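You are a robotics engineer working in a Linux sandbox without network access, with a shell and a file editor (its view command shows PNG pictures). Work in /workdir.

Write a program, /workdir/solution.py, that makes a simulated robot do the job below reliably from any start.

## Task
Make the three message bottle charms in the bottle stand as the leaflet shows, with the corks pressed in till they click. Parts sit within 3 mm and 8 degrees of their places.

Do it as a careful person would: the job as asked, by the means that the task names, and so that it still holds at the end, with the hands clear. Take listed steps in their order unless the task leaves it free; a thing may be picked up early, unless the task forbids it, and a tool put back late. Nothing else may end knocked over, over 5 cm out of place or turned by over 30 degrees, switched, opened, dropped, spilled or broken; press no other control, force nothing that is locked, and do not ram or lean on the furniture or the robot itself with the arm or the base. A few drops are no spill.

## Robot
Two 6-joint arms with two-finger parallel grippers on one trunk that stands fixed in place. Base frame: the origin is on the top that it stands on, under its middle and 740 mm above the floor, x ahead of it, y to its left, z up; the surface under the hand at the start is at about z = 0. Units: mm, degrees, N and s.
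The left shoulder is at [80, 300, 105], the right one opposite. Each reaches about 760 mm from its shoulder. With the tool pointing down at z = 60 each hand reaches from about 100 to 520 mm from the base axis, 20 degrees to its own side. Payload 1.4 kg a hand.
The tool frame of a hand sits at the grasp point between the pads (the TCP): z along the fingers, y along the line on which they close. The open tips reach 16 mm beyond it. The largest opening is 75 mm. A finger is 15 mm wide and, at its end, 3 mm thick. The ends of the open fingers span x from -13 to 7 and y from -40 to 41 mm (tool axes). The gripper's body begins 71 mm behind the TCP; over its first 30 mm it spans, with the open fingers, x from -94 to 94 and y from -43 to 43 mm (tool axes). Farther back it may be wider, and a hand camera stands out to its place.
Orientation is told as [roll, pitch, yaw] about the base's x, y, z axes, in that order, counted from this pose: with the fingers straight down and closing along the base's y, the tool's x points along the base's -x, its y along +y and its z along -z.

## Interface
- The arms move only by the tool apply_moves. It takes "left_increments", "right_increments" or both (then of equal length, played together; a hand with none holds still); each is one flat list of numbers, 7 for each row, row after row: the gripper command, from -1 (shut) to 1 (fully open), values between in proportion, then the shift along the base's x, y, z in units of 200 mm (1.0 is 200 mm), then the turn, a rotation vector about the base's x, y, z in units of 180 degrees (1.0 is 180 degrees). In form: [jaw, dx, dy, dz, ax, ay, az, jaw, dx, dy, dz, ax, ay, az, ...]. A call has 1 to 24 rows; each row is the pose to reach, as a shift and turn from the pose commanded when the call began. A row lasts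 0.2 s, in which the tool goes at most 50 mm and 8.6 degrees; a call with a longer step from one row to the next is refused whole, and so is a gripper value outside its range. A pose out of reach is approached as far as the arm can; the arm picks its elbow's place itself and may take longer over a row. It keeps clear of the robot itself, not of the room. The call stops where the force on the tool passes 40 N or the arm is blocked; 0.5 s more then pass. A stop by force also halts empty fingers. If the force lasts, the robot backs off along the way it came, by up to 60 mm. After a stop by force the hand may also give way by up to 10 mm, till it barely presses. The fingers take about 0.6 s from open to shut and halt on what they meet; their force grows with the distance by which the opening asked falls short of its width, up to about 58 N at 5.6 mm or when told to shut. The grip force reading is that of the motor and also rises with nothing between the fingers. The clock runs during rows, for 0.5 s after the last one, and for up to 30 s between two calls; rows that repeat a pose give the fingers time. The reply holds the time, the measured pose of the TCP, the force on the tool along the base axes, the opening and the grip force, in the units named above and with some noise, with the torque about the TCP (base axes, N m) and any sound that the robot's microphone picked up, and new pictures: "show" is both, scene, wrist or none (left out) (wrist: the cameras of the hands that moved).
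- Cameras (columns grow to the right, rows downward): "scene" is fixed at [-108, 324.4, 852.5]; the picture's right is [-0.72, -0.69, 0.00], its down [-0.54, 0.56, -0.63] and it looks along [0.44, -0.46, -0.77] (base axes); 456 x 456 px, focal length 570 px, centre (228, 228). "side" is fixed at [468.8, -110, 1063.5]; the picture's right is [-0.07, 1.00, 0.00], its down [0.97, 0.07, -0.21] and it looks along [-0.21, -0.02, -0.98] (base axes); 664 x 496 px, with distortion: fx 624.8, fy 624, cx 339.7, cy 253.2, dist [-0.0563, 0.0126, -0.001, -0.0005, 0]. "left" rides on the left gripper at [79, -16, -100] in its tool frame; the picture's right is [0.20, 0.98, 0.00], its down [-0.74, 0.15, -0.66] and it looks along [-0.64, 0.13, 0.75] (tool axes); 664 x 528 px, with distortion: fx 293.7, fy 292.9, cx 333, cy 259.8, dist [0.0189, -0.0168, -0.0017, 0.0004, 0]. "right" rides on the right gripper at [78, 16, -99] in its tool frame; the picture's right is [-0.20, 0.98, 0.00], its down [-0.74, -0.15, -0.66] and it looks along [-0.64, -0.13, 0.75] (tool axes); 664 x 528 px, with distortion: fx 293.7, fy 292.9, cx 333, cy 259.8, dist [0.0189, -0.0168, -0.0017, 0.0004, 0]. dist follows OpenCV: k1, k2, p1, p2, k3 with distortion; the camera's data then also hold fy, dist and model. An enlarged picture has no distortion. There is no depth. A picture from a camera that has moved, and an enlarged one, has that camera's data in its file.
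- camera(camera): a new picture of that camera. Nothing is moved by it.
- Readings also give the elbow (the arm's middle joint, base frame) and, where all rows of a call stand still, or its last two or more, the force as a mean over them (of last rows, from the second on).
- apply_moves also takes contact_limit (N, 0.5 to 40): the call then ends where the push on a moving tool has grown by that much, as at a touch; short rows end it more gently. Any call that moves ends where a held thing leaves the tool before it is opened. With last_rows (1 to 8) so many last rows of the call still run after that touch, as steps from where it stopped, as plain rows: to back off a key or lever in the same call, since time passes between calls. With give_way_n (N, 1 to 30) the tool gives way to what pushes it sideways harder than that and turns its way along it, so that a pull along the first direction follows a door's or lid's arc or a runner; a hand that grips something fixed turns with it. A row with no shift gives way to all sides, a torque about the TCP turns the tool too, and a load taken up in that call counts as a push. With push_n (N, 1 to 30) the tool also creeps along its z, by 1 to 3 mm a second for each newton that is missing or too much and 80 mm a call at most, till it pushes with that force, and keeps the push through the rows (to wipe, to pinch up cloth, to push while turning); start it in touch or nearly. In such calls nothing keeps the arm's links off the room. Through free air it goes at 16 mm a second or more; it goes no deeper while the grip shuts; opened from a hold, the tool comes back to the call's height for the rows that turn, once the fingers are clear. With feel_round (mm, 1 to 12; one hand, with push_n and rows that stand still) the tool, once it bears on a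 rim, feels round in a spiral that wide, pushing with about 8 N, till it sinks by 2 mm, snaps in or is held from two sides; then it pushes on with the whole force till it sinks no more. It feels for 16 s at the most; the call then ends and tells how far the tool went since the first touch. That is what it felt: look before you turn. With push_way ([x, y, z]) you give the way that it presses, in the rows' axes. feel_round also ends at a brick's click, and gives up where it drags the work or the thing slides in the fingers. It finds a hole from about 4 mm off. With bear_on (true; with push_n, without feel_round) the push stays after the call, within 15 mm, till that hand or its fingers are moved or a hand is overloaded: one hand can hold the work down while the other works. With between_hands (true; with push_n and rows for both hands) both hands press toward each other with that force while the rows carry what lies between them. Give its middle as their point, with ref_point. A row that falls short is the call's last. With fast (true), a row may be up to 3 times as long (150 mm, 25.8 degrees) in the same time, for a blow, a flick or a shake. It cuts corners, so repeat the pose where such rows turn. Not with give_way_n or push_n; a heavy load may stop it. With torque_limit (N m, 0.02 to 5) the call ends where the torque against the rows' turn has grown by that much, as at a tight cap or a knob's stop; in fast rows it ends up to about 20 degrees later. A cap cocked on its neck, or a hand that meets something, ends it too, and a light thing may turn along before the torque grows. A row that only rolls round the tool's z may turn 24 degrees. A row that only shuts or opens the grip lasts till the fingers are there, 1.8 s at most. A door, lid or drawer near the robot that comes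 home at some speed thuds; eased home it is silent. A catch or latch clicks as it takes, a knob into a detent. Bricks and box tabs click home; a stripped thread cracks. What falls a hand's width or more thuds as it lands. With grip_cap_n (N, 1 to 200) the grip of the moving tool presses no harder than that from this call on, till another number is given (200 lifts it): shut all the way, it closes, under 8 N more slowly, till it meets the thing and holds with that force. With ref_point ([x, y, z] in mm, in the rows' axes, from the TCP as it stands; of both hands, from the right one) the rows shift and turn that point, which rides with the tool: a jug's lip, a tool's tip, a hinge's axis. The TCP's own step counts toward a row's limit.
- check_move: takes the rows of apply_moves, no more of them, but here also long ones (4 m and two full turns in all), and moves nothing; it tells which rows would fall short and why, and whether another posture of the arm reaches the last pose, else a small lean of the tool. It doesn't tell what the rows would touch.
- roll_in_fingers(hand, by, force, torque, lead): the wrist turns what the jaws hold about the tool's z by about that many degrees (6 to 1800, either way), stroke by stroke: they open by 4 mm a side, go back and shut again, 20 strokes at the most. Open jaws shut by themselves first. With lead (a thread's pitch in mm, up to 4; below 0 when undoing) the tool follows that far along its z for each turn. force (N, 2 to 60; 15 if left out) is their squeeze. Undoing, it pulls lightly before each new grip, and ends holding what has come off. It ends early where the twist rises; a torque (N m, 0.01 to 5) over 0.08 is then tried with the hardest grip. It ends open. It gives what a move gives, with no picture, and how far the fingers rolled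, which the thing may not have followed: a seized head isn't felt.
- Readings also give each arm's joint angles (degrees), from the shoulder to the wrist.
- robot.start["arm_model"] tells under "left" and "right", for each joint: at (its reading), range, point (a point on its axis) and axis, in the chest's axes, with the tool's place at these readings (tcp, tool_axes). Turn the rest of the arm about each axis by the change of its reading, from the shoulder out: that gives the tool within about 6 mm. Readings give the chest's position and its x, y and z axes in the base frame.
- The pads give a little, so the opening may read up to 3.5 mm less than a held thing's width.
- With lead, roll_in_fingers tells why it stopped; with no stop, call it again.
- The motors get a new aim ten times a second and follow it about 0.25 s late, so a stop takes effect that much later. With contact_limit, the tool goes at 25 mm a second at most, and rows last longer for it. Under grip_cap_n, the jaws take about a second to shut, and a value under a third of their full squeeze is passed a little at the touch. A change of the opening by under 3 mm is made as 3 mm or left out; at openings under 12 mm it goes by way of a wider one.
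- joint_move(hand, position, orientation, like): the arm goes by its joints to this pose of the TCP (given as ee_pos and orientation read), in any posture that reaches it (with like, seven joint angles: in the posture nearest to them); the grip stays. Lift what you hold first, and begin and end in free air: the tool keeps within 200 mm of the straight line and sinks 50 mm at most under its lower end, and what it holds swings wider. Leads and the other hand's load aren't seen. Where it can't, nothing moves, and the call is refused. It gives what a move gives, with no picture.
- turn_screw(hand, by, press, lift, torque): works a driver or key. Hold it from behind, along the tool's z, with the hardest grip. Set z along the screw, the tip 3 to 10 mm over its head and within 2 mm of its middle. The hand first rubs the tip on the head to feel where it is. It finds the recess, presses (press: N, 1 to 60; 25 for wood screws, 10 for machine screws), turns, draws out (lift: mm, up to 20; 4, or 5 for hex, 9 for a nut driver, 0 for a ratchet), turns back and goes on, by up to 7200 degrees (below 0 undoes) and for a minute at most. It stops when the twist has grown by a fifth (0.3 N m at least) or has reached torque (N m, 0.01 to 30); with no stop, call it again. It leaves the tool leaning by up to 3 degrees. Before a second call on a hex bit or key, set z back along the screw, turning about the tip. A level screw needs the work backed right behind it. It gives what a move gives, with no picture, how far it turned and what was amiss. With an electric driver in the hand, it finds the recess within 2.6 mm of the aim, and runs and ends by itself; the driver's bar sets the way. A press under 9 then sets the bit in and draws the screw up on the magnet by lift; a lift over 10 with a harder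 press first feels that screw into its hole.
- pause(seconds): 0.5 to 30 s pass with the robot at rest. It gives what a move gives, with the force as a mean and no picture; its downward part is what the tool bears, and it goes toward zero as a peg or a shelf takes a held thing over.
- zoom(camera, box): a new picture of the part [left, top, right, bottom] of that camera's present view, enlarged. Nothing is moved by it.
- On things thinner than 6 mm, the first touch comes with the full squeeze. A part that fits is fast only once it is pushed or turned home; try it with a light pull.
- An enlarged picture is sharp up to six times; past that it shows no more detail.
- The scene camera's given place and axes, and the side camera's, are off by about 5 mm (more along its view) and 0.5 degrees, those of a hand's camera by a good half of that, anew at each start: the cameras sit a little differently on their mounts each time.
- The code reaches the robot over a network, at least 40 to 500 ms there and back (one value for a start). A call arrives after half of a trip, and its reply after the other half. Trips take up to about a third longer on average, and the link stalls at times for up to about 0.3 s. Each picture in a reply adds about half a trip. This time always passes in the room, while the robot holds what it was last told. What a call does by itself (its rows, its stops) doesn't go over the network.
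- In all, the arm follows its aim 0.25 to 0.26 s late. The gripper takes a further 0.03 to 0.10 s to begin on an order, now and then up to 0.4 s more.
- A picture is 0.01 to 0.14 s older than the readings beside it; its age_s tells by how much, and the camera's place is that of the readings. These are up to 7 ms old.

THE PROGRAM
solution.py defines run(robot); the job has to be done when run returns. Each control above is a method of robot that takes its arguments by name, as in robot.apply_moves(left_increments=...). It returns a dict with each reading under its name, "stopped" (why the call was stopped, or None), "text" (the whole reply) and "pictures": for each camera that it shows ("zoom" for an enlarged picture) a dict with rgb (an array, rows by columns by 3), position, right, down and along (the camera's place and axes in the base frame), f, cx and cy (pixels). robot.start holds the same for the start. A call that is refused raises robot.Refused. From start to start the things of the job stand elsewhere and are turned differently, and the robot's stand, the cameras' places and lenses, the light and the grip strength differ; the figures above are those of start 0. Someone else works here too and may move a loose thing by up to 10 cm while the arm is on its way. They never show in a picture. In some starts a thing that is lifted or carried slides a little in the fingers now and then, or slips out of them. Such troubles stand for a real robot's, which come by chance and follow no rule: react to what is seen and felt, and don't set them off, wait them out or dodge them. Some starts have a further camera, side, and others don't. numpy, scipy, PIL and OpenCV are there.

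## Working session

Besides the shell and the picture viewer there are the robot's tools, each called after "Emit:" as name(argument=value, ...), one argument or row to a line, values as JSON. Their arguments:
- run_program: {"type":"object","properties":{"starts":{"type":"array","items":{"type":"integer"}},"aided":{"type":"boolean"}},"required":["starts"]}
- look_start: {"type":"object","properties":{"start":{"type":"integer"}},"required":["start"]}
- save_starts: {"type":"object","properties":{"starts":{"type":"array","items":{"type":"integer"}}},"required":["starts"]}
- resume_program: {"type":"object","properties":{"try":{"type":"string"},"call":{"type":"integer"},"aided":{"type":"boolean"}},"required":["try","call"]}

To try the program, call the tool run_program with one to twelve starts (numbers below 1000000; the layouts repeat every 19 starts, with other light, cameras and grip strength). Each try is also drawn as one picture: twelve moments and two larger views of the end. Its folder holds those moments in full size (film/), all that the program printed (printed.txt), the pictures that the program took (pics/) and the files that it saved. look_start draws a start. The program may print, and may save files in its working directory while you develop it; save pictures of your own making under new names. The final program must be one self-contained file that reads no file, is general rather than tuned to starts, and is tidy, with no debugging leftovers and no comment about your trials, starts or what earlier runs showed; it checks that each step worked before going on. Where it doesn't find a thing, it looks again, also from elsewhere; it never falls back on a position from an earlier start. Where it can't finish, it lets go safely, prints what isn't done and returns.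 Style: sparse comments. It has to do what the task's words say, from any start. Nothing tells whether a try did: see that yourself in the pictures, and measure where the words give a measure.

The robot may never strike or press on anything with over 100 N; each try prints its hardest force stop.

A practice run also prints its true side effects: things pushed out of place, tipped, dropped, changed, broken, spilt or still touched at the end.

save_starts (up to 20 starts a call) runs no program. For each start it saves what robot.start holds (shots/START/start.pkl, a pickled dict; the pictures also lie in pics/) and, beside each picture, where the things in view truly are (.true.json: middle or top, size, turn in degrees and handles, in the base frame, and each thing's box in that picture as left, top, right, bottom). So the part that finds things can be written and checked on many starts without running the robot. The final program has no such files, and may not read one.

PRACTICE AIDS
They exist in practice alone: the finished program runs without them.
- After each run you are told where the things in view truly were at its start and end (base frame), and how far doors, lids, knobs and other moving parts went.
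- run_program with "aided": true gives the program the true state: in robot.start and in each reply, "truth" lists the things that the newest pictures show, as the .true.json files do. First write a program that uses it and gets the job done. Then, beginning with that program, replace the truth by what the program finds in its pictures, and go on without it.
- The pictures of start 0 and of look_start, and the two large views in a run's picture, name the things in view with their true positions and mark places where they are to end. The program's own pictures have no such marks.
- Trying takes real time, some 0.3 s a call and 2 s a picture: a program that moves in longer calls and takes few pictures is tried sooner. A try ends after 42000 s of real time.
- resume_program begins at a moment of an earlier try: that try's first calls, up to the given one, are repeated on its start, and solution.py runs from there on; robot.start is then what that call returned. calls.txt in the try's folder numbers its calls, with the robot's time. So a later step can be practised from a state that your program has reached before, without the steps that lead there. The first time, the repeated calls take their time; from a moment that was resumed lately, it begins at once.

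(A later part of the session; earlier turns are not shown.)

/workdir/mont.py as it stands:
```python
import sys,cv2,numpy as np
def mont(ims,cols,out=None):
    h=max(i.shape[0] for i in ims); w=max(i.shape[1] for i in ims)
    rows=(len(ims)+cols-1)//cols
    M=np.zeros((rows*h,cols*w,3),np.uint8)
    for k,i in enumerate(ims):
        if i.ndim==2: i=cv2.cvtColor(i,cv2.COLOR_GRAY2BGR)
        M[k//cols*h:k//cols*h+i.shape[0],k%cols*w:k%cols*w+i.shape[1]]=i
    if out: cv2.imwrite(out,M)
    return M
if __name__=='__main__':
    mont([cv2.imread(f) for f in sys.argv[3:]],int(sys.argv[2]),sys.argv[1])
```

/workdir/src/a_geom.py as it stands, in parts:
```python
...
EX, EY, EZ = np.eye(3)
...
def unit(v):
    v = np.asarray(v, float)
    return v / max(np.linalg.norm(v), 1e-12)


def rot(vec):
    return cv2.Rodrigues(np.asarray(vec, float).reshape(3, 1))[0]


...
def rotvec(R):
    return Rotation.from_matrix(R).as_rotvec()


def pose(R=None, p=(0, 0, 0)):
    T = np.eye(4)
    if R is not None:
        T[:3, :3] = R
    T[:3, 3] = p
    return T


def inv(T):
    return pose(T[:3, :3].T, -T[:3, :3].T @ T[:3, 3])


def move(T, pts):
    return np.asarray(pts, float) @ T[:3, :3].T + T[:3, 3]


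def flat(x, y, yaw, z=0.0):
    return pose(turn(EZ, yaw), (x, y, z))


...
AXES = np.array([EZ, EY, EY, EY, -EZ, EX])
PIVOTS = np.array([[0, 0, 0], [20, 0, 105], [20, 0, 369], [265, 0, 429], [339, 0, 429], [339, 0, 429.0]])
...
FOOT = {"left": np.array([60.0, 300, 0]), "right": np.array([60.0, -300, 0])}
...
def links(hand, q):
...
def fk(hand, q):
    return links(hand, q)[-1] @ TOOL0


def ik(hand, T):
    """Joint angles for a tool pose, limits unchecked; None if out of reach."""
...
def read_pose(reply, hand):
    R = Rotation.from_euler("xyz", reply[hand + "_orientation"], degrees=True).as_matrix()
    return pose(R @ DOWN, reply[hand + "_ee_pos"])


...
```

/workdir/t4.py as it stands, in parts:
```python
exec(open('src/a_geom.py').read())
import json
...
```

View /workdir/v/a.png

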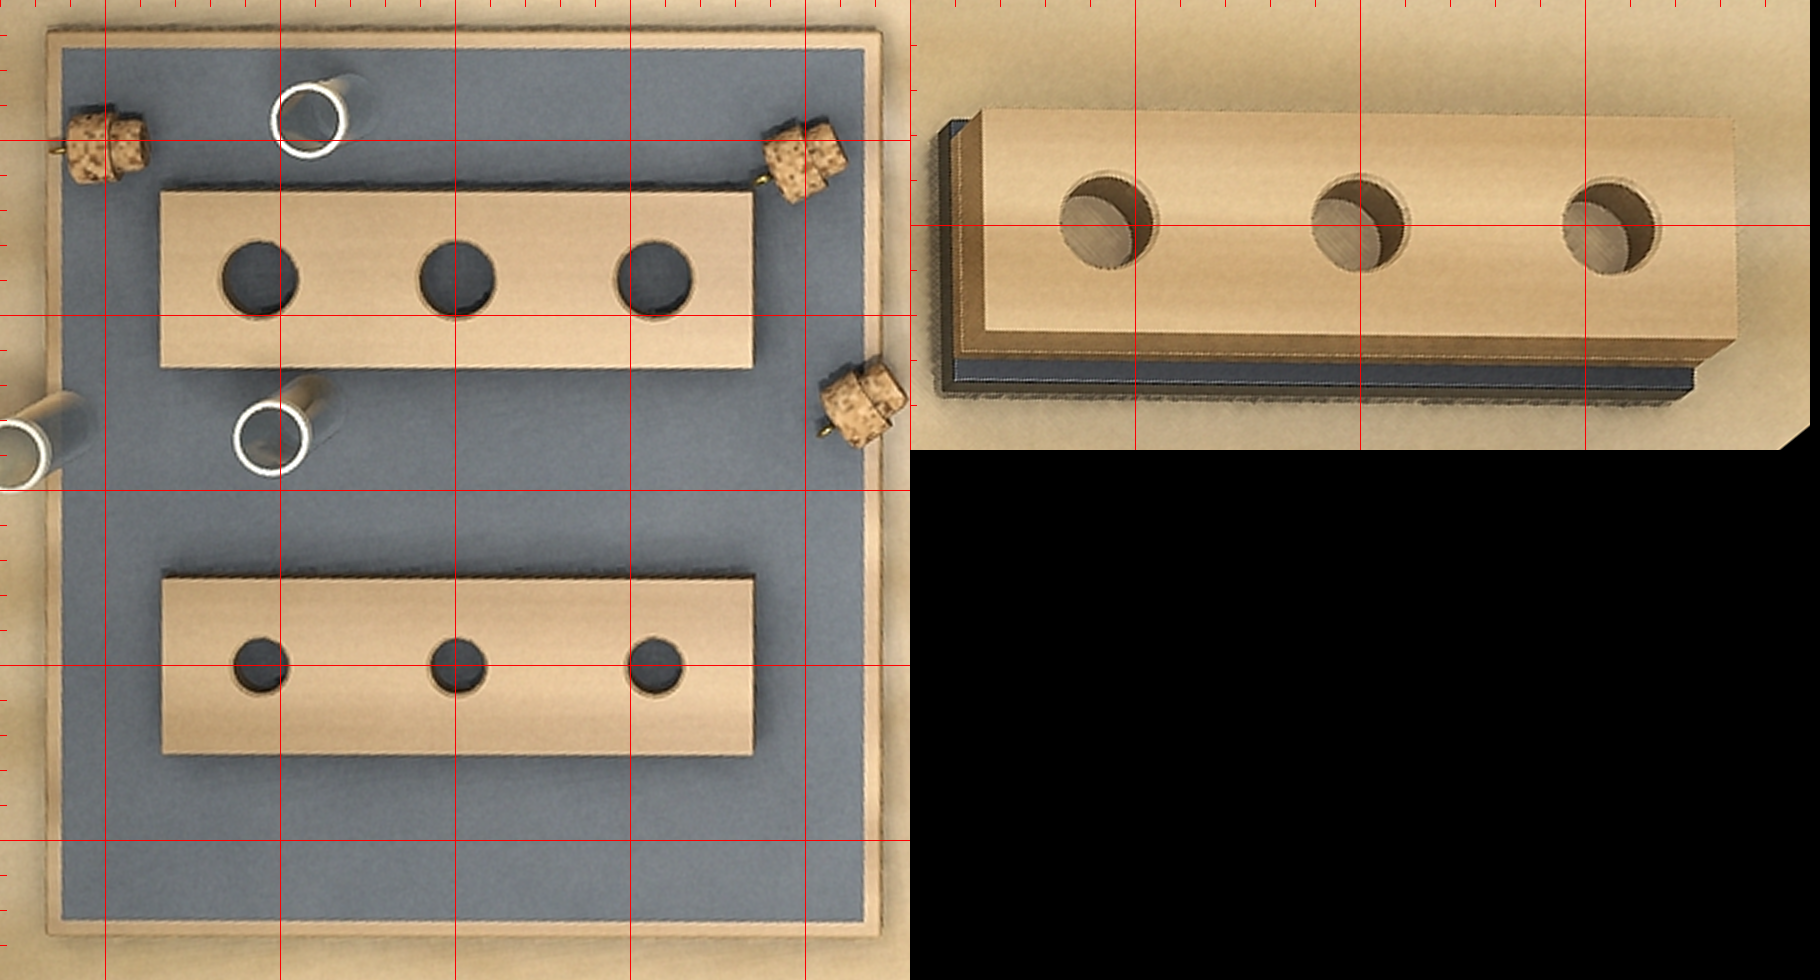

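```bash
cd /workdir; cat > src/b_view.py <<'E'


class View:
    """An undistorted picture with its pinhole model and its pose T in the room."""

    def __init__(self, pic, T=None):
        rgb = np.ascontiguousarray(pic["rgb"])
        self.f = float(pic["f"])
        self.c = np.array([pic["cx"], pic["cy"]]) - 0.5
        if pic.get("dist") is not None:
            K = np.array([[self.f, 0, self.c[0]], [0, pic.get("fy", self.f), self.c[1]], [0, 0, 1]])
            new = K.copy()
            new[1, 1] = self.f
            maps = cv2.initUndistortRectifyMap(K, np.asarray(pic["dist"], float), None, new, rgb.shape[1::-1], cv2.CV_32FC1)
            rgb = cv2.remap(rgb, *maps, cv2.INTER_CUBIC, borderMode=cv2.BORDER_REPLICATE)
        self.rgb = rgb
        self.size = np.array(rgb.shape[1::-1])
        axes = np.array([pic["right"], pic["down"], pic["along"]], float).T
        self.told = pose(Rotation.from_matrix(axes).as_matrix(), pic["position"])
        self.T = self.told if T is None else T
        self.free = np.ones(rgb.shape[:2], np.uint8)
        self.log = np.log(cv2.GaussianBlur(rgb.astype(np.float32), (0, 0), 0.7) + 8)
        self.light = self.log.mean(axis=2)
        self.blue = self.log[..., 2] - self.log[..., 0]

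    @property
    def eye(self):
        return self.T[:3, 3]

    def pixels(self, pts, T=None):
        X = move(inv(self.T if T is None else T), pts)
        uv = X[..., :2] / np.maximum(X[..., 2:], 1e-3) * self.f + self.c
        return np.clip(uv, -2e4, 2e4)

    def rays(self, uv):
        d = (np.asarray(uv, float) - self.c) / self.f
        d = np.concatenate([d, np.ones_like(d[..., :1])], axis=-1) @ self.T[:3, :3].T
        return d / np.linalg.norm(d, axis=-1, keepdims=True)

    def on_plane(self, uv, z):
        d = self.rays(uv)
        return self.eye + d * ((z - self.eye[2]) / np.minimum(d[..., 2:], -1e-3))

    def sees(self, uv, margin=2):
        inside = ((uv >= margin) & (uv <= self.size - 1 - margin)).all(axis=-1)
        ij = np.clip(np.round(uv), 0, self.size - 1).astype(int)
        return inside & (self.free[ij[..., 1], ij[..., 0]] > 0)


def sample(image, uv):
    uv = np.asarray(uv, np.float32)
    grid = uv.reshape(-1, uv.shape[-2], 2) if uv.ndim > 2 else uv[None]
    out = cv2.remap(image, grid[..., 0], grid[..., 1], cv2.INTER_LINEAR, borderMode=cv2.BORDER_REPLICATE)
    return out.reshape(uv.shape[:-1] + image.shape[2:])
E
cat > t5.py <<'E'
exec(open('src/a_geom.py').read()+open('src/b_view.py').read())
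import pickle,json,sys
np.set_printoptions(precision=2,suppress=True,linewidth=180)
from mont import mont
def seg(a,b,step=5):
    a,b=np.array(a,float),np.array(b,float); n=max(2,int(np.linalg.norm(b-a)/step)); t=(np.arange(n)+.5)/n
    return a+(b-a)*t[:,None], np.tile(unit(b-a),(n,1))
def edges(kind,T,eye):
    # returns P, outward direction N (towards the 'second' side), channel, sign
    e=move(inv(T),eye); out=[]
    def add(a,b,n,ch,sg):
        P,t=seg(a,b); out.append((P,t,np.tile(n,(len(P),1)),np.full(len(P),ch),np.full(len(P),sg)))
    def sides(cx,cy,a,b):
        for n,p,q in (((1,0),(a,-b),(a,b)),((-1,0),(-a,-b),(-a,b)),((0,1),(-a,b),(a,b)),((0,-1),(-a,-b),(a,-b))):
            p=np.add(p,(cx,cy));q=np.add(q,(cx,cy)); yield np.array([*n,0.]),p,q,(e[:2]-p)@n>0
    def circle(cx,cy,z,r):
        a=np.linspace(0,2*np.pi,14,endpoint=False); n=np.c_[np.cos(a),np.sin(a),0*a]
        out.append((n*r+[cx,cy,z],np.cross(EZ,n),n,np.full(len(a),0),np.full(len(a),1)))
    if kind!='stand':
        for n,p,q,vis in sides(0,0,116,126): add((*p,8),(*q,8),n,1,-1)
        racks=[(60,84,25,20,(-56,0,56),10.8),(-50,84,25,20,(-56,0,56),7.9)] if kind=='bottle' else [(60,100,18,18,(-75,-25,25,75),6.7)]
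        for cy,a,b,h,xs,r in racks:
            for n,p,q,vis in sides(0,cy,a,b):
                if vis: add((*p,8),(*q,8),n,1,1)
                else: add((*p,h),(*q,h),n,1,1)
            for x in xs: circle(x,cy,h,r)
    else:
        for x in (-56,0,56): circle(x,0,22,10.8)
    P,t,N,ch,sg=[np.concatenate(x) for x in zip(*out)]
    return move(T,P),t@T[:3,:3].T,N@T[:3,:3].T,ch,sg
def match(v,E,T,rng):
    P,t,N,ch,sg=E
    u=v.pixels(P,T); tt=v.pixels(P+t*.5,T)-u; n=np.c_[-tt[:,1],tt[:,0]]; n/=np.linalg.norm(n,axis=1,keepdims=True)+1e-9
    n*=np.sign(((v.pixels(P+N*.5,T)-u)*n).sum(1))[:,None]
    s=np.arange(-rng-1,rng+1.01,.5); uv=u[:,None]+n[:,None]*s[None,:,None]
    prof=np.where(ch[:,None]==1,sample(v.blue,uv),sample(v.light,uv))*sg[:,None]
    g=prof[:,4:]-prof[:,:-4]; s=s[2:-2]; g=g*v.sees(uv[:,2:-2])
    k=np.clip((g*(1-.3*(s/rng)**2)).argmax(1),1,len(s)-2); i=np.arange(len(k))
    a,b,c=g[i,k-1],g[i,k],g[i,k+1]
    off=s[k]+.5*np.clip(.5*(a-c)/np.minimum(a-2*b+c,-1e-6),-1,1)
    ok=(b>.12)&v.sees(u)&(move(inv(T),P)[:,2]>40)
    return P[ok],n[ok],(u+n*off[:,None])[ok]
def refine(v,objs,T,sched=(12,8,4,2.5,2)):
    for rng in sched:
        E=[np.concatenate(x) for x in zip(*[edges(k,O,T[:3,3]) for k,O in objs])]
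        P,n,q=match(v,E,T,rng)
        for it in range(4):
            r=((v.pixels(P,T)-q)*n).sum(1)
            J=np.array([(((v.pixels(P,T@pose(rot(d[3:]),d[:3]))-q)*n).sum(1)-r)/1e-4 for d in np.eye(6)*1e-4]).T
            w=1/(1+(r/(rng/6))**2)
            H=J.T@(J*w[:,None])+np.diag([1e-3]*3+[1e2]*3)
            d=-np.linalg.solve(H,J.T@(w*r)); T=T@pose(rot(d[3:]),d[:3])
    return T,r,P,q,H
def coarse(v,objs,T):
    best=None
    E=[np.concatenate(x) for x in zip(*[edges(k,O,T[:3,3]) for k,O in objs if k!='stand'])]
    P,t,N,ch,sg=[x[E[3]==1] for x in E]
    B=cv2.GaussianBlur(v.blue,(0,0),2)
    for a in np.arange(-6,6.1,1.):
      for b in np.arange(-6,6.1,1.):
        for c in (-4,-2,0,2,4):
            Tt=T@pose(rot(np.radians([a,b,c])))
            u0=v.pixels(P-N*3,Tt);u1=v.pixels(P+N*3,Tt)
            sc=(np.clip((sample(B,u1)-sample(B,u0))*sg,-.1,.4)*v.sees(u0)*v.sees(u1)).sum()
            if best is None or sc>best[0]: best=(sc,Tt)
    return best[1]
if __name__=='__main__':
  for run in sys.argv[1:]:
    log=pickle.load(open(f'runs/{run}/log.pkl','rb'))
    objs=[('scroll',flat(357,-452,-90)),('bottle',flat(357,47,-90)),('stand',flat(317,-197,-90))]
    masks={}
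    for h in('left','right'):
        m=np.percentile([e['pic']['rgb'].max(2) for e in log if e['hand']==h],30,axis=0)<70
        m[:190]=0
        masks[h]=1-cv2.dilate(cv2.morphologyEx(m.astype(np.uint8),cv2.MORPH_CLOSE,np.ones((15,15))),np.ones((7,7)))
    ims=[];res=[]
    for i,e in enumerate(log):
        v=View(e['pic']); v.free=masks[e['hand']]
        T,r,P,q,H=refine(v,objs,coarse(v,objs,v.T))
        T,r,P,q,H=refine(v,objs,T,(5,3,2,2))
        res.append(dict(hand=e['hand'],T=T,told=v.told,H=H,read=e['read'],P=P,q=q,r=r,mask=v.free))
        D=T@inv(v.told)
        if i%5==0: print(i,(np.abs(r)<.7).sum(),len(r),np.median(abs(r)).round(2),T[:3,3]-v.told[:3,3],np.degrees(rotvec(D[:3,:3])))
        if i in(1,3,4,50):
            im=cv2.resize(v.rgb[:,:,::-1],None,fx=1.5,fy=1.5)
            E=[np.concatenate(x) for x in zip(*[edges(k,O,T[:3,3]) for k,O in objs])]
            for u in v.pixels(E[0],T): cv2.circle(im,(int(u[0]*1.5+.75),int(u[1]*1.5+.75)),1,(0,0,255),-1)
            ims.append(im[:600])
    pickle.dump(res,open(f'runs/{run}/res.pkl','wb'))
    mont(ims,2,'v/a.png')
E
time python3 t5.py 005_start8 005_start1
```

```text
0 135 230 0.44 [-14.06  -0.23  -4.25] [-0.56 -3.04 -1.27]
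5 206 268 0.27 [ 2.09 -5.93  9.45] [-2.44 -0.98  0.2 ]
10 251 384 0.37 [ -4.73 -10.67   4.58] [-1.56 -1.31 -0.75]
15 226 285 0.21 [-2.81  3.22  1.54] [-0.33 -0.9  -1.2 ]
20 206 348 0.51 [-3.04  5.74  0.44] [-1.86 -1.15 -1.11]
25 208 277 0.25 [-3.86  3.36  2.01] [-0.6  -0.64 -1.08]
30 299 428 0.42 [ -9.96 -11.33   1.42] [ 0.1  -0.53 -0.4 ]
35 158 227 0.28 [ -8.19 -12.57   4.53] [-0.53 -2.33 -0.44]
40 245 428 0.5 [-10.63   1.11   8.24] [-2.48 -0.94 -1.25]
45 294 398 0.24 [  0.22 -14.69   0.27] [0.17 0.83 1.55]
50 363 599 0.53 [-12.63 -20.04  -2.57] [0.48 0.4  1.91]
55 260 378 0.31 [ -1.97 -15.53   1.19] [0.04 0.7  1.63]
60 414 663 0.52 [-13.5  -18.26   3.26] [-0.02  0.77  1.81]
65 424 646 0.46 [-14.77 -11.21  -2.28] [0.12 1.14 1.51]
70 275 440 0.46 [-13.65 -15.05   0.91] [0.26 0.7  1.67]
0 182 271 0.29 [-0.59 15.16 14.44] [-5.43  0.06  2.78]
5 144 285 0.68 [12.97 -1.49 18.32] [-2.93  0.79  3.09]
10 235 368 0.37 [21.12  8.42  5.18] [-4.13  1.27  4.67]
15 206 270 0.19 [-5.33  6.98 -2.07] [-1.01  4.07  2.36]
20 242 372 0.44 [ 7.69 -3.05 14.32] [-1.05  4.57  2.76]
25 197 293 0.31 [-2.91  1.08  8.13] [-1.26  4.42  2.54]
30 262 400 0.4 [ 0.69  0.58 -8.29] [-4.54  0.41  4.54]
35 152 218 0.29 [23.52  7.7  11.09] [-4.72  1.23  4.71]
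40 210 420 0.7 [14.44 -2.57  4.63] [-1.63  4.18  3.  ]
45 272 409 0.33 [ 5.08  6.17 -6.4 ] [ 1.4  -1.42  1.85]
50 302 523 0.48 [-1.23  2.31 -2.9 ] [ 1.42 -1.57  1.9 ]
55 208 333 0.35 [ 0.25  5.63 -5.25] [ 1.77 -1.1   1.65]
60 305 540 0.57 [-3.12  5.33 -0.2 ] [ 1.66 -0.48  1.84]
65 319 705 0.85 [3.41 9.78 5.79] [ 1.78 -0.04  0.35]
70 230 389 0.47 [-4.24  4.44  0.02] [ 2.15 -1.33  1.73]
real	0m28.516s
user	0m28.924s
sys	0m0.328s
```

View /workdir/v/a.png

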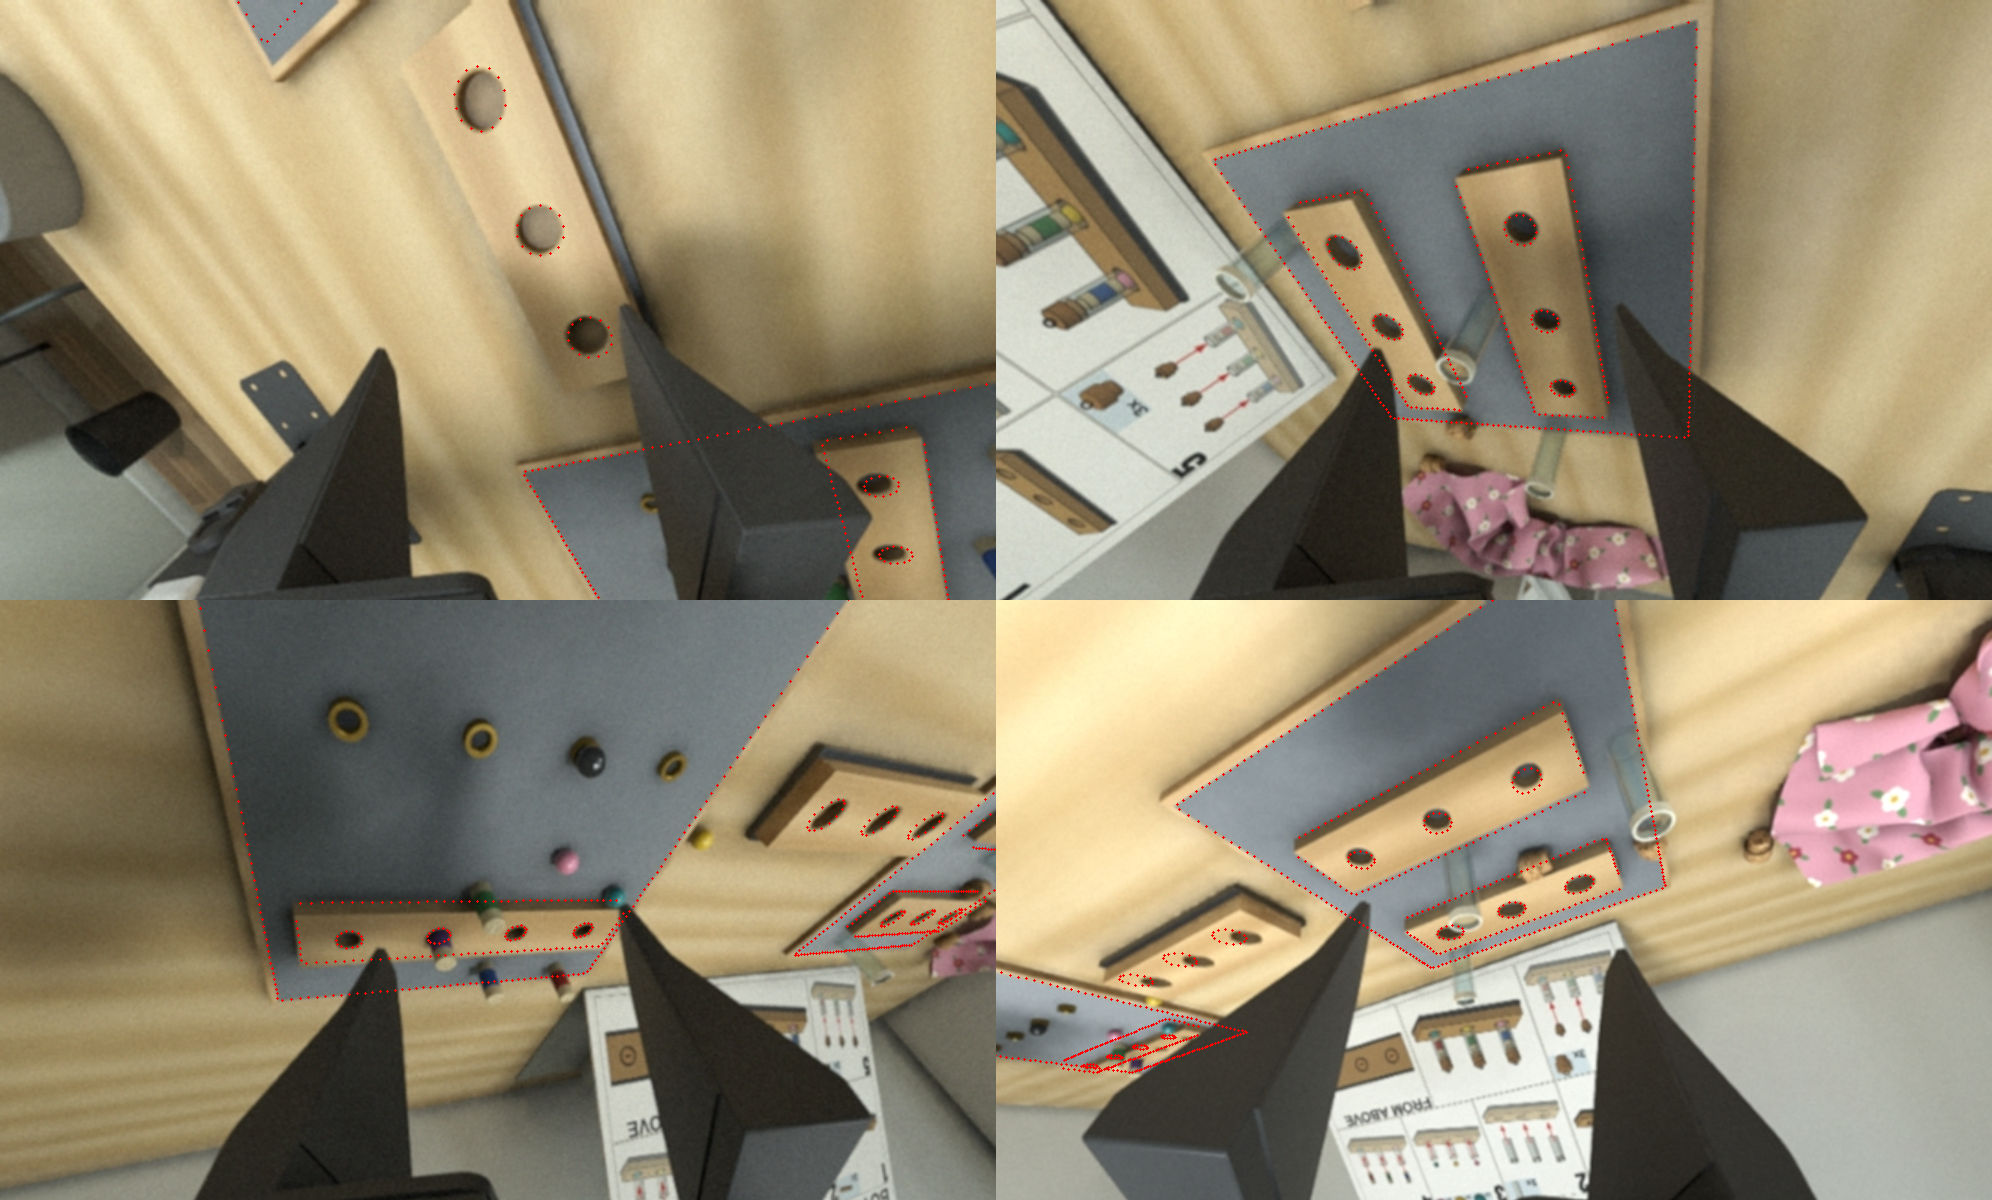

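```bash
cd /workdir; cat > t6.py <<'E'
__name__='x'
exec(open('t5.py').read())
from scipy.optimize import least_squares
for run in sys.argv[1:]:
    log=pickle.load(open(f'runs/{run}/log.pkl','rb')); res=pickle.load(open(f'runs/{run}/res.pkl','rb'))
    kinds=['scroll','bottle','stand']; O=np.array([[357,-452,-90],[357,47,-90],[317,-197,-90.]])
    views=[]
    for e,r in zip(log,res):
        v=View(e['pic']); v.free=r['mask']; v.T=r['T']; v.rgb=v.log=None; views.append(v)
    for rnd,rng in enumerate((14,14,10,8,6,4,3,3,2,2)):
        n=len(views); H=np.zeros((6*n+9,)*2); g=np.zeros(6*n+9)
        M=[[ (lambda m:(move(inv(flat(*o)),m[0]),m[1],m[2]))(match(v,edges(k,flat(*o),v.eye),v.T,rng)) for k,o in zip(kinds,O)] for v in views]
        for it in range(2):
            H[:]=0;g[:]=0; rs=[]; Hs=[]
            for i,v in enumerate(views):
                Hv=0
                for j in range(3):
                    P,nn,q=M[i][j]
                    if len(P)<3: continue
                    f=lambda d:((v.pixels(move(flat(*(O[j]+d[6:])),P),v.T@pose(rot(d[3:6]),d[:3]))-q)*nn).sum(1)
                    r=f(np.zeros(9)); J=np.array([(f(d)-r)/1e-4 for d in np.eye(9)*1e-4]).T
                    w=1/(1+(r/max(rng/5,.5))**2)*np.minimum(1,(300/np.linalg.norm(move(flat(*O[j]),P)-v.eye,axis=1))**2); idx=np.r_[6*i:6*i+6,6*n+3*j:6*n+3*j+3]
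                    H[np.ix_(idx,idx)]+=J.T@(J*w[:,None]); g[idx]+=J.T@(w*r); rs.append(r)
                Hs.append(H[6*i:6*i+6,6*i:6*i+6].copy())
            H+=np.diag(([1e-3]*3+[1e2]*3)*n+[1e9]*3+[1e-3]*6); d=-np.linalg.solve(H,g)
            for i,v in enumerate(views): v.T=v.T@pose(rot(d[6*i+3:6*i+6]),d[6*i:6*i+3])
            O+=d[6*n:].reshape(3,3)
        print(O[1:].ravel(),np.median(np.abs(np.concatenate(rs))).round(3))
    for r,v,h in zip(res,views,Hs): r['T']=v.T; r['H']=h
    pickle.dump(res,open(f'runs/{run}/res2.pkl','wb'))
E
time python3 t6.py 005_start8 005_start1
```

```text
[ 361.85   57.31  -90.33  316.83 -194.84  -90.29] 0.552
[ 363.15   60.44  -90.48  316.57 -194.87  -90.09] 0.557
[ 363.13   60.78  -90.46  316.46 -194.82  -90.03] 0.523
[ 363.01   60.92  -90.44  316.39 -194.76  -89.99] 0.499
[ 362.88   61.14  -90.41  316.34 -194.69  -89.96] 0.472
[ 362.67   61.41  -90.38  316.24 -194.59  -89.91] 0.433
[ 362.52   61.67  -90.36  316.18 -194.51  -89.87] 0.404
[ 362.45   61.8   -90.35  316.15 -194.48  -89.85] 0.393
[ 362.44   61.93  -90.35  316.13 -194.45  -89.84] 0.385
[ 362.41   61.98  -90.35  316.13 -194.45  -89.82] 0.379
[ 356.21   42.51  -91.64  315.49 -194.97  -89.92] 0.669
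[ 354.9    40.21  -91.89  316.   -194.53  -90.11] 0.633
[ 354.89   39.96  -91.94  316.12 -194.41  -90.02] 0.583
[ 354.98   39.97  -91.97  316.11 -194.39  -89.99] 0.554
[ 355.05   40.07  -91.98  316.08 -194.36  -89.95] 0.528
[ 355.05   40.29  -91.98  316.01 -194.28  -89.91] 0.486
[ 355.05   40.48  -91.99  315.95 -194.18  -89.89] 0.45
[ 355.07   40.56  -91.99  315.94 -194.16  -89.87] 0.431
[ 355.06   40.61  -91.99  315.92 -194.15  -89.86] 0.419
[ 355.03   40.63  -91.99  315.89 -194.15  -89.86] 0.412
real	0m10.753s
user	0m11.055s
sys	0m0.436s
```

```bash
cd /workdir; cat > t7.py <<'E'
__name__='x'
exec(open('t5.py').read())
G0=dict(fa=116,fb=126,fz=8,ra=84,rb=25,rh=20,r1=60,r2=-50,hr1=10.8,hr2=7.9,sp=56,sa=100,sb=18,sh=18,s1=60,shr=6.7,ssp=50,str=10.8,sth=22,stsp=56,ba=84,bb=30,bh=6,ta=84,tb=25,bias0=0,bias1=0,fs=0,cx=0,cy=0)
names=list(G0); G=np.array(list(G0.values()),float)
def edges2(kind,e,G):
    g=dict(zip(names,G)); out=[]
    def add(a,b,n,ch,sg,cnt,tag):
        a,b=np.array(a,float),np.array(b,float); t=(np.arange(cnt)+.5)/cnt; P=a+(b-a)*t[:,None]
        out.append((P,np.tile(unit(b-a),(cnt,1)),np.tile(n,(cnt,1)),np.full(cnt,ch),np.full(cnt,sg),np.full(cnt,tag)))
    def sides(cx,cy,a,b,a0,b0):
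        for n,p,q,c in (((1,0),(a,-b),(a,b),b0),((-1,0),(-a,-b),(-a,b),b0),((0,1),(-a,b),(a,b),a0),((0,-1),(-a,-b),(a,-b),a0)):
            p=np.add(p,(cx,cy));q=np.add(q,(cx,cy)); yield np.array([*n,0.]),p,q,(e[:2]-np.round(p/20)*20)@n>0,int(c/2.5)
    def circle(cx,cy,z,r,tag):
        a=np.linspace(0,2*np.pi,14,endpoint=False); n=np.c_[np.cos(a),np.sin(a),0*a]
        out.append((n*r+[cx,cy,z],np.cross(EZ,n),n,np.full(len(a),0),np.full(len(a),1),np.full(len(a),tag)))
    if kind!='stand':
        for n,p,q,vis,c in sides(0,0,g['fa'],g['fb'],116,126): add((*p,g['fz']),(*q,g['fz']),n,1,-1,c,0)
        racks=[(g['r1'],g['ra'],g['rb'],g['rh'],np.array((-1,0,1))*g['sp'],g['hr1']),(g['r2'],g['ra'],g['rb'],g['rh'],np.array((-1,0,1))*g['sp'],g['hr2'])] if kind=='bottle' else [(g['s1'],g['sa'],g['sb'],g['sh'],np.array((-1.5,-.5,.5,1.5))*g['ssp'],g['shr'])]
        for cy,a,b,h,xs,r in racks:
            for n,p,q,vis,c in sides(0,cy,a,b,90,20): add((*p,h),(*q,h),n,0,-1,c,1)
            for x in xs: circle(x,cy,h,r,2)
    else:
        for x in (-1,0,1): circle(x*g['stsp'],0,g['sth'],g['str'],3)
        for n,p,q,vis,c in sides(0,0,g['ta'],g['tb'],84,25): add((*p,g['sth']),(*q,g['sth']),n,0,-1,c*2,4)
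    return [np.concatenate(x) for x in zip(*out)]
def match2(v,E,O,rng):
    P,t,N,ch,sg,tag=E; P=move(O,P); t=t@O[:3,:3].T; N=N@O[:3,:3].T; T=v.T
    u=v.pixels(P,T); tt=v.pixels(P+t*.5,T)-u; n=np.c_[-tt[:,1],tt[:,0]]; n/=np.linalg.norm(n,axis=1,keepdims=True)+1e-9
    n*=np.sign(((v.pixels(P+N*.5,T)-u)*n).sum(1))[:,None]
    s=np.arange(-rng-1,rng+1.01,.5); uv=u[:,None]+n[:,None]*s[None,:,None]
    prof=np.where(ch[:,None]==1,sample(v.blue,uv),sample(v.light,uv))*sg[:,None]
    g=prof[:,4:]-prof[:,:-4]; s=s[2:-2]; g=g*v.sees(uv[:,2:-2])
    k=g.argmax(1); ok=(k>0)&(k<len(s)-1); k=np.clip(k,1,len(s)-2); i=np.arange(len(k))
    a,b,c=g[i,k-1],g[i,k],g[i,k+1]
    off=s[k]+.5*np.clip(.5*(a-c)/np.minimum(a-2*b+c,-1e-6),-1,1)
    D=np.linalg.norm(P-v.eye,axis=1)
    ok&=(b>12)&v.sees(u)&(move(inv(T),P)[:,2]>40)&(D<420)
    return ok,n[ok],(u+n*off[:,None])[ok]
for run in sys.argv[1:]:
    log=pickle.load(open(f'runs/{run}/log.pkl','rb')); res=pickle.load(open(f'runs/{run}/res2.pkl','rb'))
    kinds=['scroll','bottle','stand']; O=np.array([[357,-452,-90],[362.4,62,-90.35] if '8' in run else [355,40.6,-92],[316,-194.5,-90.]])
    views=[]
    for e,r in zip(log,res):
        v=View(e['pic']); v.free=r['mask']; v.T=r['T']; I=cv2.GaussianBlur(v.rgb.astype(np.float32),(0,0),.7); v.light=I[...,0].copy(); v.blue=I[...,2]-I[...,0]; v.rgb=v.log=None; views.append(v); v.f0=v.f; v.c0=v.c.copy()
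    ng=len(G); G=np.array(list(G0.values()),float)
    for rnd,rng in enumerate((3,3,2.5,2,2,2)):
        n=len(views); H=np.zeros((6*n+9+ng,)*2); g=np.zeros(len(H)); rs=[];tags=[]; Hs=[]
        for i,v in enumerate(views):
            for j in range(3):
                e=move(inv(flat(*O[j])),v.eye)
                E=edges2(kinds[j],e,G); ok,nn,q=match2(v,E,flat(*O[j]),rng)
                if ok.sum()<5: continue
                def f(d):
                    GG=G+d[9:]; P=(edges2(kinds[j],e,GG) if d[9:-5].any() else E)[0][ok]
                    u=v.pixels(move(flat(*(O[j]+d[6:9])),P),v.T@pose(rot(d[3:6]),d[:3]))
                    u=(u-v.c)*(1+d[-3]/100)+v.c+d[-2:]
                    return ((u-q)*nn).sum(1)+np.where(E[3][ok]==1,GG[-4],GG[-5])*E[4][ok]
                r=f(np.zeros(9+ng)); J=np.array([(f(d)-r)/1e-4 for d in np.eye(9+ng)*1e-4]).T
                w=1/(1+(r/.3)**2); idx=np.r_[6*i:6*i+6,6*n+3*j:6*n+3*j+3,6*n+9:len(H)]
                H[np.ix_(idx,idx)]+=J.T@(J*w[:,None]); g[idx]+=J.T@(w*r); rs.append(r); tags.append(E[5][ok])
            Hs.append(H[6*i:6*i+6,6*i:6*i+6].copy())
        pg=np.full(ng,1e-2); pg[[names.index(k) for k in('fz','ssp')]]=1e9
        H+=np.diag(([1e-3]*3+[1e2]*3)*n+[1e9]*3+[1e-3]*6+list(pg)); d=-np.linalg.solve(H,g)
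        O+=d[6*n:6*n+9].reshape(3,3); G+=d[6*n+9:]
        for i,v in enumerate(views): v.T=v.T@pose(rot(d[6*i+3:6*i+6]),d[6*i:6*i+3]); v.f=v.f0*(1+G[-3]/100); v.c=v.c0+G[-2:]
        rs=np.concatenate(rs);tags=np.concatenate(tags)
    print(O[1:].ravel(),[np.median(np.abs(rs[tags==t])).round(3) for t in range(5)])
    print({k:round(float(x),2) for k,x in zip(names,G)})
    for r,v,h in zip(res,views,Hs): r['T']=v.T; r['H']=h
    pickle.dump(res,open(f'runs/{run}/res3.pkl','wb'))
E
time python3 t7.py 005_start8 005_start1
```

```text
[ 363.14   56.45  -90.53  317.   -197.22  -90.01] [np.float64(0.106), np.float64(0.169), np.float64(0.299), np.float64(0.273), np.float64(0.114)]
{'fa': 115.4, 'fb': 125.23, 'fz': 8.0, 'ra': 83.88, 'rb': 24.84, 'rh': 18.0, 'r1': 60.84, 'r2': -49.85, 'hr1': 10.89, 'hr2': 8.04, 'sp': 55.99, 'sa': 99.94, 'sb': 19.89, 'sh': 17.31, 's1': 60.04, 'shr': 6.93, 'ssp': 50.0, 'str': 10.5, 'sth': 21.5, 'stsp': 55.93, 'ba': 84.0, 'bb': 30.0, 'bh': 6.0, 'ta': 83.5, 'tb': 24.76, 'bias0': -0.14, 'bias1': 0.52, 'fs': 0.17, 'cx': 0.18, 'cy': 0.05}
[ 355.64   35.27  -92.13  316.95 -197.13  -90.01] [np.float64(0.119), np.float64(0.199), np.float64(0.28), np.float64(0.271), np.float64(0.147)]
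{'fa': 115.41, 'fb': 125.26, 'fz': 8.0, 'ra': 83.85, 'rb': 24.83, 'rh': 18.26, 'r1': 60.67, 'r2': -49.88, 'hr1': 10.84, 'hr2': 7.99, 'sp': 55.96, 'sa': 99.9, 'sb': 19.87, 'sh': 17.29, 's1': 60.04, 'shr': 6.88, 'ssp': 50.0, 'str': 10.5, 'sth': 21.41, 'stsp': 55.97, 'ba': 84.0, 'bb': 30.0, 'bh': 6.0, 'ta': 83.5, 'tb': 24.73, 'bias0': -0.26, 'bias1': 0.58, 'fs': 0.2, 'cx': 0.12, 'cy': 0.11}
real	0m28.115s
user	0m48.188s
sys	0m0.387s
```

```bash
cd /workdir; sed -i "s/G0=dict(fa=116,fb=126,fz=8,/G0=dict(fa=115,fb=125,fz=8.3,rh2=18,/; s/sb=18/sb=20/; s/(g\['r2'\],g\['ra'\],g\['rb'\],g\['rh'\]/(g['r2'],g['ra'],g['rb'],g['rh2']/; s/for k in('fz','ssp')/for k in('sh','ssp')/; s/res2.pkl','rb'/res3.pkl','rb'/; s/res3.pkl','wb'/res4.pkl','wb'/; s/\[362.4,62,-90.35\]/[363.1,56.4,-90.5]/; s/\[355,40.6,-92\],\[316,-194.5,-90.\]/[355.6,35.3,-92.1],[317,-197,-90.]/" t7.py; python3 t7.py 005_start8 005_start1
cat > t8.py <<'E'
exec(open('src/a_geom.py').read())
import pickle,sys
from scipy.optimize import least_squares
np.set_printoptions(precision=2,suppress=True,linewidth=180)
def grav(hand,q):
    L=links(hand,q); m=[0,1.4,1.0,.45,.4,.7]; com=np.array([[0,0,60],[20,0,237],[150,0,420],[330,0,460],[360,0,429],[440,0,425.]])
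    C=[move(T,c) for T,c in zip(L,com)]; out=[]
    for j in range(6):
        a=L[j][:3,:3]@AXES[j]; p=move(L[j],PIVOTS[j]); out.append(sum(np.cross(C[k]-p,-EZ*m[k]*9.81e-3)@a for k in range(j,6)))
    return np.array(out)
for run in sys.argv[1:]:
  res=pickle.load(open(f'runs/{run}/res4.pkl','rb'))
  for hand in('right','left'):
    R=[r for r in res if r['hand']==hand]
    Q=np.array([ik(hand,read_pose(r['read'],hand)) for r in R]); dQ=np.sign(np.diff(Q,axis=0,prepend=Q[:1])); Gt=np.array([grav(hand,q) for q in Q])
    M=[inv(read_pose(r['read'],hand))@r['told'] for r in R]; M=pose(Rotation.from_matrix([m[:3,:3] for m in M]).mean().as_matrix(),np.mean([m[:3,3] for m in M],0))
    sd=np.array([np.sqrt(np.diag(np.linalg.inv(r['H']+1e-6*np.eye(6))))*.5 for r in R]); good=sd[:,:3].max(1)<.6
    def resid(x,mode):
        out=[]
        for r,q,dq,gt in zip(R,Q,dQ,Gt):
            qq=q+x[:6]
            if 'g' in mode: qq=qq+x[12:18]*gt
            if 'b' in mode: qq=qq+x[18:24]*dq
            if 's' in mode: qq=qq+x[24:30]*np.tanh(gt/.05)
            if 'l' in mode: qq=qq+x[30:36]*q/100
            T=fk(hand,qq)@pose(rot(np.radians(x[9:12])),x[6:9])@M
            if 'w' in mode: T=pose(None,FOOT[hand])@pose(rot(np.radians([*x[39:41],0])),x[36:39])@pose(None,-FOOT[hand])@T
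            out.append(np.r_[r['T'][:3,3]-T[:3,3],np.degrees(rotvec(r['T'][:3,:3]@T[:3,:3].T))])
        return np.array(out)
    for mode in ('','g','gb','gbs','gbsl','gbslw'):
        s=least_squares(lambda x:np.r_[(resid(x,mode)[good]*[1,1,1,4,4,4]).ravel(),x*.05],np.zeros(41),loss='soft_l1',f_scale=1)
        r=resid(s.x,mode)[good]; print(run,hand,mode,good.sum(),'rms',np.sqrt((r**2).mean(0)))
        if mode in('gb','gbslw'): print(s.x[:36].reshape(6,6)[:4 if mode=='gb' else 6],s.x[36:])
E
python3 t8.py 005_start8 005_start1
```

```text
[ 363.04   56.65  -90.47  316.91 -197.14  -89.98] [np.float64(0.081), np.float64(0.094), np.float64(0.245), np.float64(0.284), np.float64(0.11)]
{'fa': 115.01, 'fb': 125.02, 'fz': 8.44, 'rh2': 17.91, 'ra': 83.79, 'rb': 24.84, 'rh': 19.99, 'r1': 59.99, 'r2': -50.0, 'hr1': 10.91, 'hr2': 8.05, 'sp': 55.91, 'sa': 99.87, 'sb': 19.9, 'sh': 18.0, 's1': 60.03, 'shr': 6.97, 'ssp': 50.0, 'str': 10.54, 'sth': 21.94, 'stsp': 55.99, 'ba': 84.0, 'bb': 30.0, 'bh': 6.0, 'ta': 83.61, 'tb': 24.78, 'bias0': -0.15, 'bias1': 0.13, 'fs': 0.08, 'cx': 0.1, 'cy': 0.21}
[ 355.54   35.39  -92.08  316.84 -197.07  -89.97] [np.float64(0.093), np.float64(0.107), np.float64(0.22), np.float64(0.297), np.float64(0.138)]
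{'fa': 115.0, 'fb': 125.01, 'fz': 8.47, 'rh2': 17.91, 'ra': 83.83, 'rb': 24.87, 'rh': 20.01, 'r1': 59.97, 'r2': -50.01, 'hr1': 10.85, 'hr2': 7.96, 'sp': 55.93, 'sa': 99.85, 'sb': 19.91, 'sh': 18.0, 's1': 60.01, 'shr': 6.89, 'ssp': 50.0, 'str': 10.51, 'sth': 21.92, 'stsp': 56.04, 'ba': 84.0, 'bb': 30.0, 'bh': 6.0, 'ta': 83.65, 'tb': 24.77, 'bias0': -0.24, 'bias1': 0.19, 'fs': 0.12, 'cx': 0.15, 'cy': 0.24}
005_start8 right  43 rms [1.1  1.36 1.7  0.56 0.34 0.11]
005_start8 right g 43 rms [0.9  1.43 1.16 0.49 0.37 0.11]
005_start8 right gb 43 rms [0.83 1.41 1.12 0.45 0.36 0.15]
[[ 0.57 -1.18  0.17 -1.11  1.39  0.2 ]
 [ 1.61 -1.39 -1.7   0.    0.46  1.27]
 [ 0.    0.07  0.16  0.44 -0.04 -3.81]
 [ 0.05  0.06 -0.03  0.03 -0.22 -0.03]] [0. 0. 0. 0. 0.]
005_start8 right gbs 43 rms [0.82 1.41 1.13 0.45 0.36 0.14]
005_start8 right gbsl 43 rms [0.59 0.96 0.99 0.43 0.38 0.19]
005_start8 right gbslw 43 rms [0.28 0.38 0.3  0.07 0.06 0.07]
[[ 0.36  0.09  0.16 -1.03  1.18  0.11]
 [ 1.86 -1.38 -0.37  0.16  0.42  1.17]
 [-0.    0.04  0.06  0.28  0.49 -0.04]
 [-0.07  0.    0.01 -0.01 -0.03  0.01]
 [ 0.    0.18  0.16  0.13  0.08  0.09]
 [ 0.07  0.1  -0.05  0.1   0.1  -0.04]] [ 0.94  0.39  0.11  0.12 -1.15]
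005_start8 left  30 rms [0.59 0.47 0.97 0.13 0.12 0.12]
005_start8 left g 30 rms [0.61 0.44 0.92 0.13 0.12 0.12]
005_start8 left gb 30 rms [0.6  0.25 0.89 0.12 0.12 0.11]
[[ 0.16  0.08  0.69  0.04  0.24 -1.93]
 [-1.6  -3.78  0.43  0.06 -0.27  0.94]
 [-0.    0.02 -0.06  0.17 -0.01  1.77]
 [-0.07 -0.03 -0.07 -0.02  0.03  0.  ]] [0. 0. 0. 0. 0.]
005_start8 left gbs 30 rms [0.6  0.26 0.87 0.11 0.11 0.1 ]
005_start8 left gbsl 30 rms [0.48 0.28 0.79 0.11 0.1  0.11]
005_start8 left gbslw 30 rms [0.2  0.17 0.15 0.04 0.03 0.04]
[[ 0.24  0.46 -0.5   0.46  0.94 -1.9 ]
 [-1.6  -3.59  1.84  0.03 -0.28  0.82]
 [ 0.   -0.01  0.12  0.09 -0.08 -0.03]
 [-0.1  -0.02  0.    0.   -0.   -0.01]
 [ 0.    0.46 -0.5   0.45  0.09  0.25]
 [-0.    0.71 -0.04 -0.17 -0.57  0.04]] [ 3.36  1.46 -2.03  0.07 -1.09]
005_start1 right  44 rms [3.44 6.8  4.27 0.43 0.19 0.14]
005_start1 right g 44 rms [3.59 6.71 2.86 0.46 0.28 0.14]
005_start1 right gb 44 rms [3.07 5.84 2.83 0.45 0.25 0.36]
[[  0.03   2.77 -13.3    4.48   1.38  -1.42]
 [  1.2   -0.2    3.38  -0.16   0.22  -1.26]
 [ -0.    -0.05   1.87  -1.25  -0.02  -3.97]
 [ -0.4   -0.07   0.01  -0.09  -0.12   0.07]] [0. 0. 0. 0. 0.]
005_start1 right gbs 44 rms [3.04 5.83 2.74 0.45 0.25 0.37]
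005_start1 right gbsl 44 rms [2.83 3.99 2.08 0.44 0.26 0.71]
005_start1 right gbslw 44 rms [0.39 0.47 0.27 0.08 0.07 0.07]
[[ 0.31 -0.33 -0.02  3.86  1.38 -1.59]
 [ 1.21 -0.9  -1.98 -0.15  0.21 -0.89]
 [ 0.    0.04  0.04  0.28  0.84 -0.05]
 [-0.09 -0.01  0.01 -0.02 -0.01  0.01]
 [ 0.    0.07 -0.02  0.12  0.09  0.19]
 [ 0.14  0.09 -0.16 -0.3   0.52 -0.04]] [16.3   3.35 -4.18 -0.   -0.56]
005_start1 left  30 rms [0.89 0.74 1.02 0.32 0.25 0.17]
005_start1 left g 30 rms [0.85 0.77 1.01 0.26 0.3  0.17]
005_start1 left gb 30 rms [0.9  0.7  0.93 0.24 0.31 0.16]
[[-1.18  0.13  0.76 -0.73 -2.37  0.04]
 [-2.75  0.65  1.28  0.15  0.16 -0.46]
 [ 0.    0.   -0.03 -0.01 -0.23 -0.2 ]
 [-0.03  0.01 -0.07 -0.04  0.09 -0.04]] [0. 0. 0. 0. 0.]
005_start1 left gbs 30 rms [0.9  0.71 0.92 0.24 0.3  0.16]
005_start1 left gbsl 30 rms [0.98 0.68 0.84 0.22 0.27 0.15]
005_start1 left gbslw 30 rms [0.24 0.19 0.17 0.04 0.04 0.05]
[[-0.36  0.28  0.11 -0.1  -1.38  0.5 ]
 [-2.64  1.13  3.    0.06  0.14 -0.36]
 [ 0.    0.04  0.01  0.13  0.41 -0.1 ]
 [-0.08 -0.01  0.    0.01  0.   -0.04]
 [ 0.    0.28  0.11  0.26  0.03  0.13]
 [ 0.04  0.04 -0.08 -0.42 -0.21  0.03]] [ 2.43 -2.41 -1.78  0.01 -1.4 ]
```

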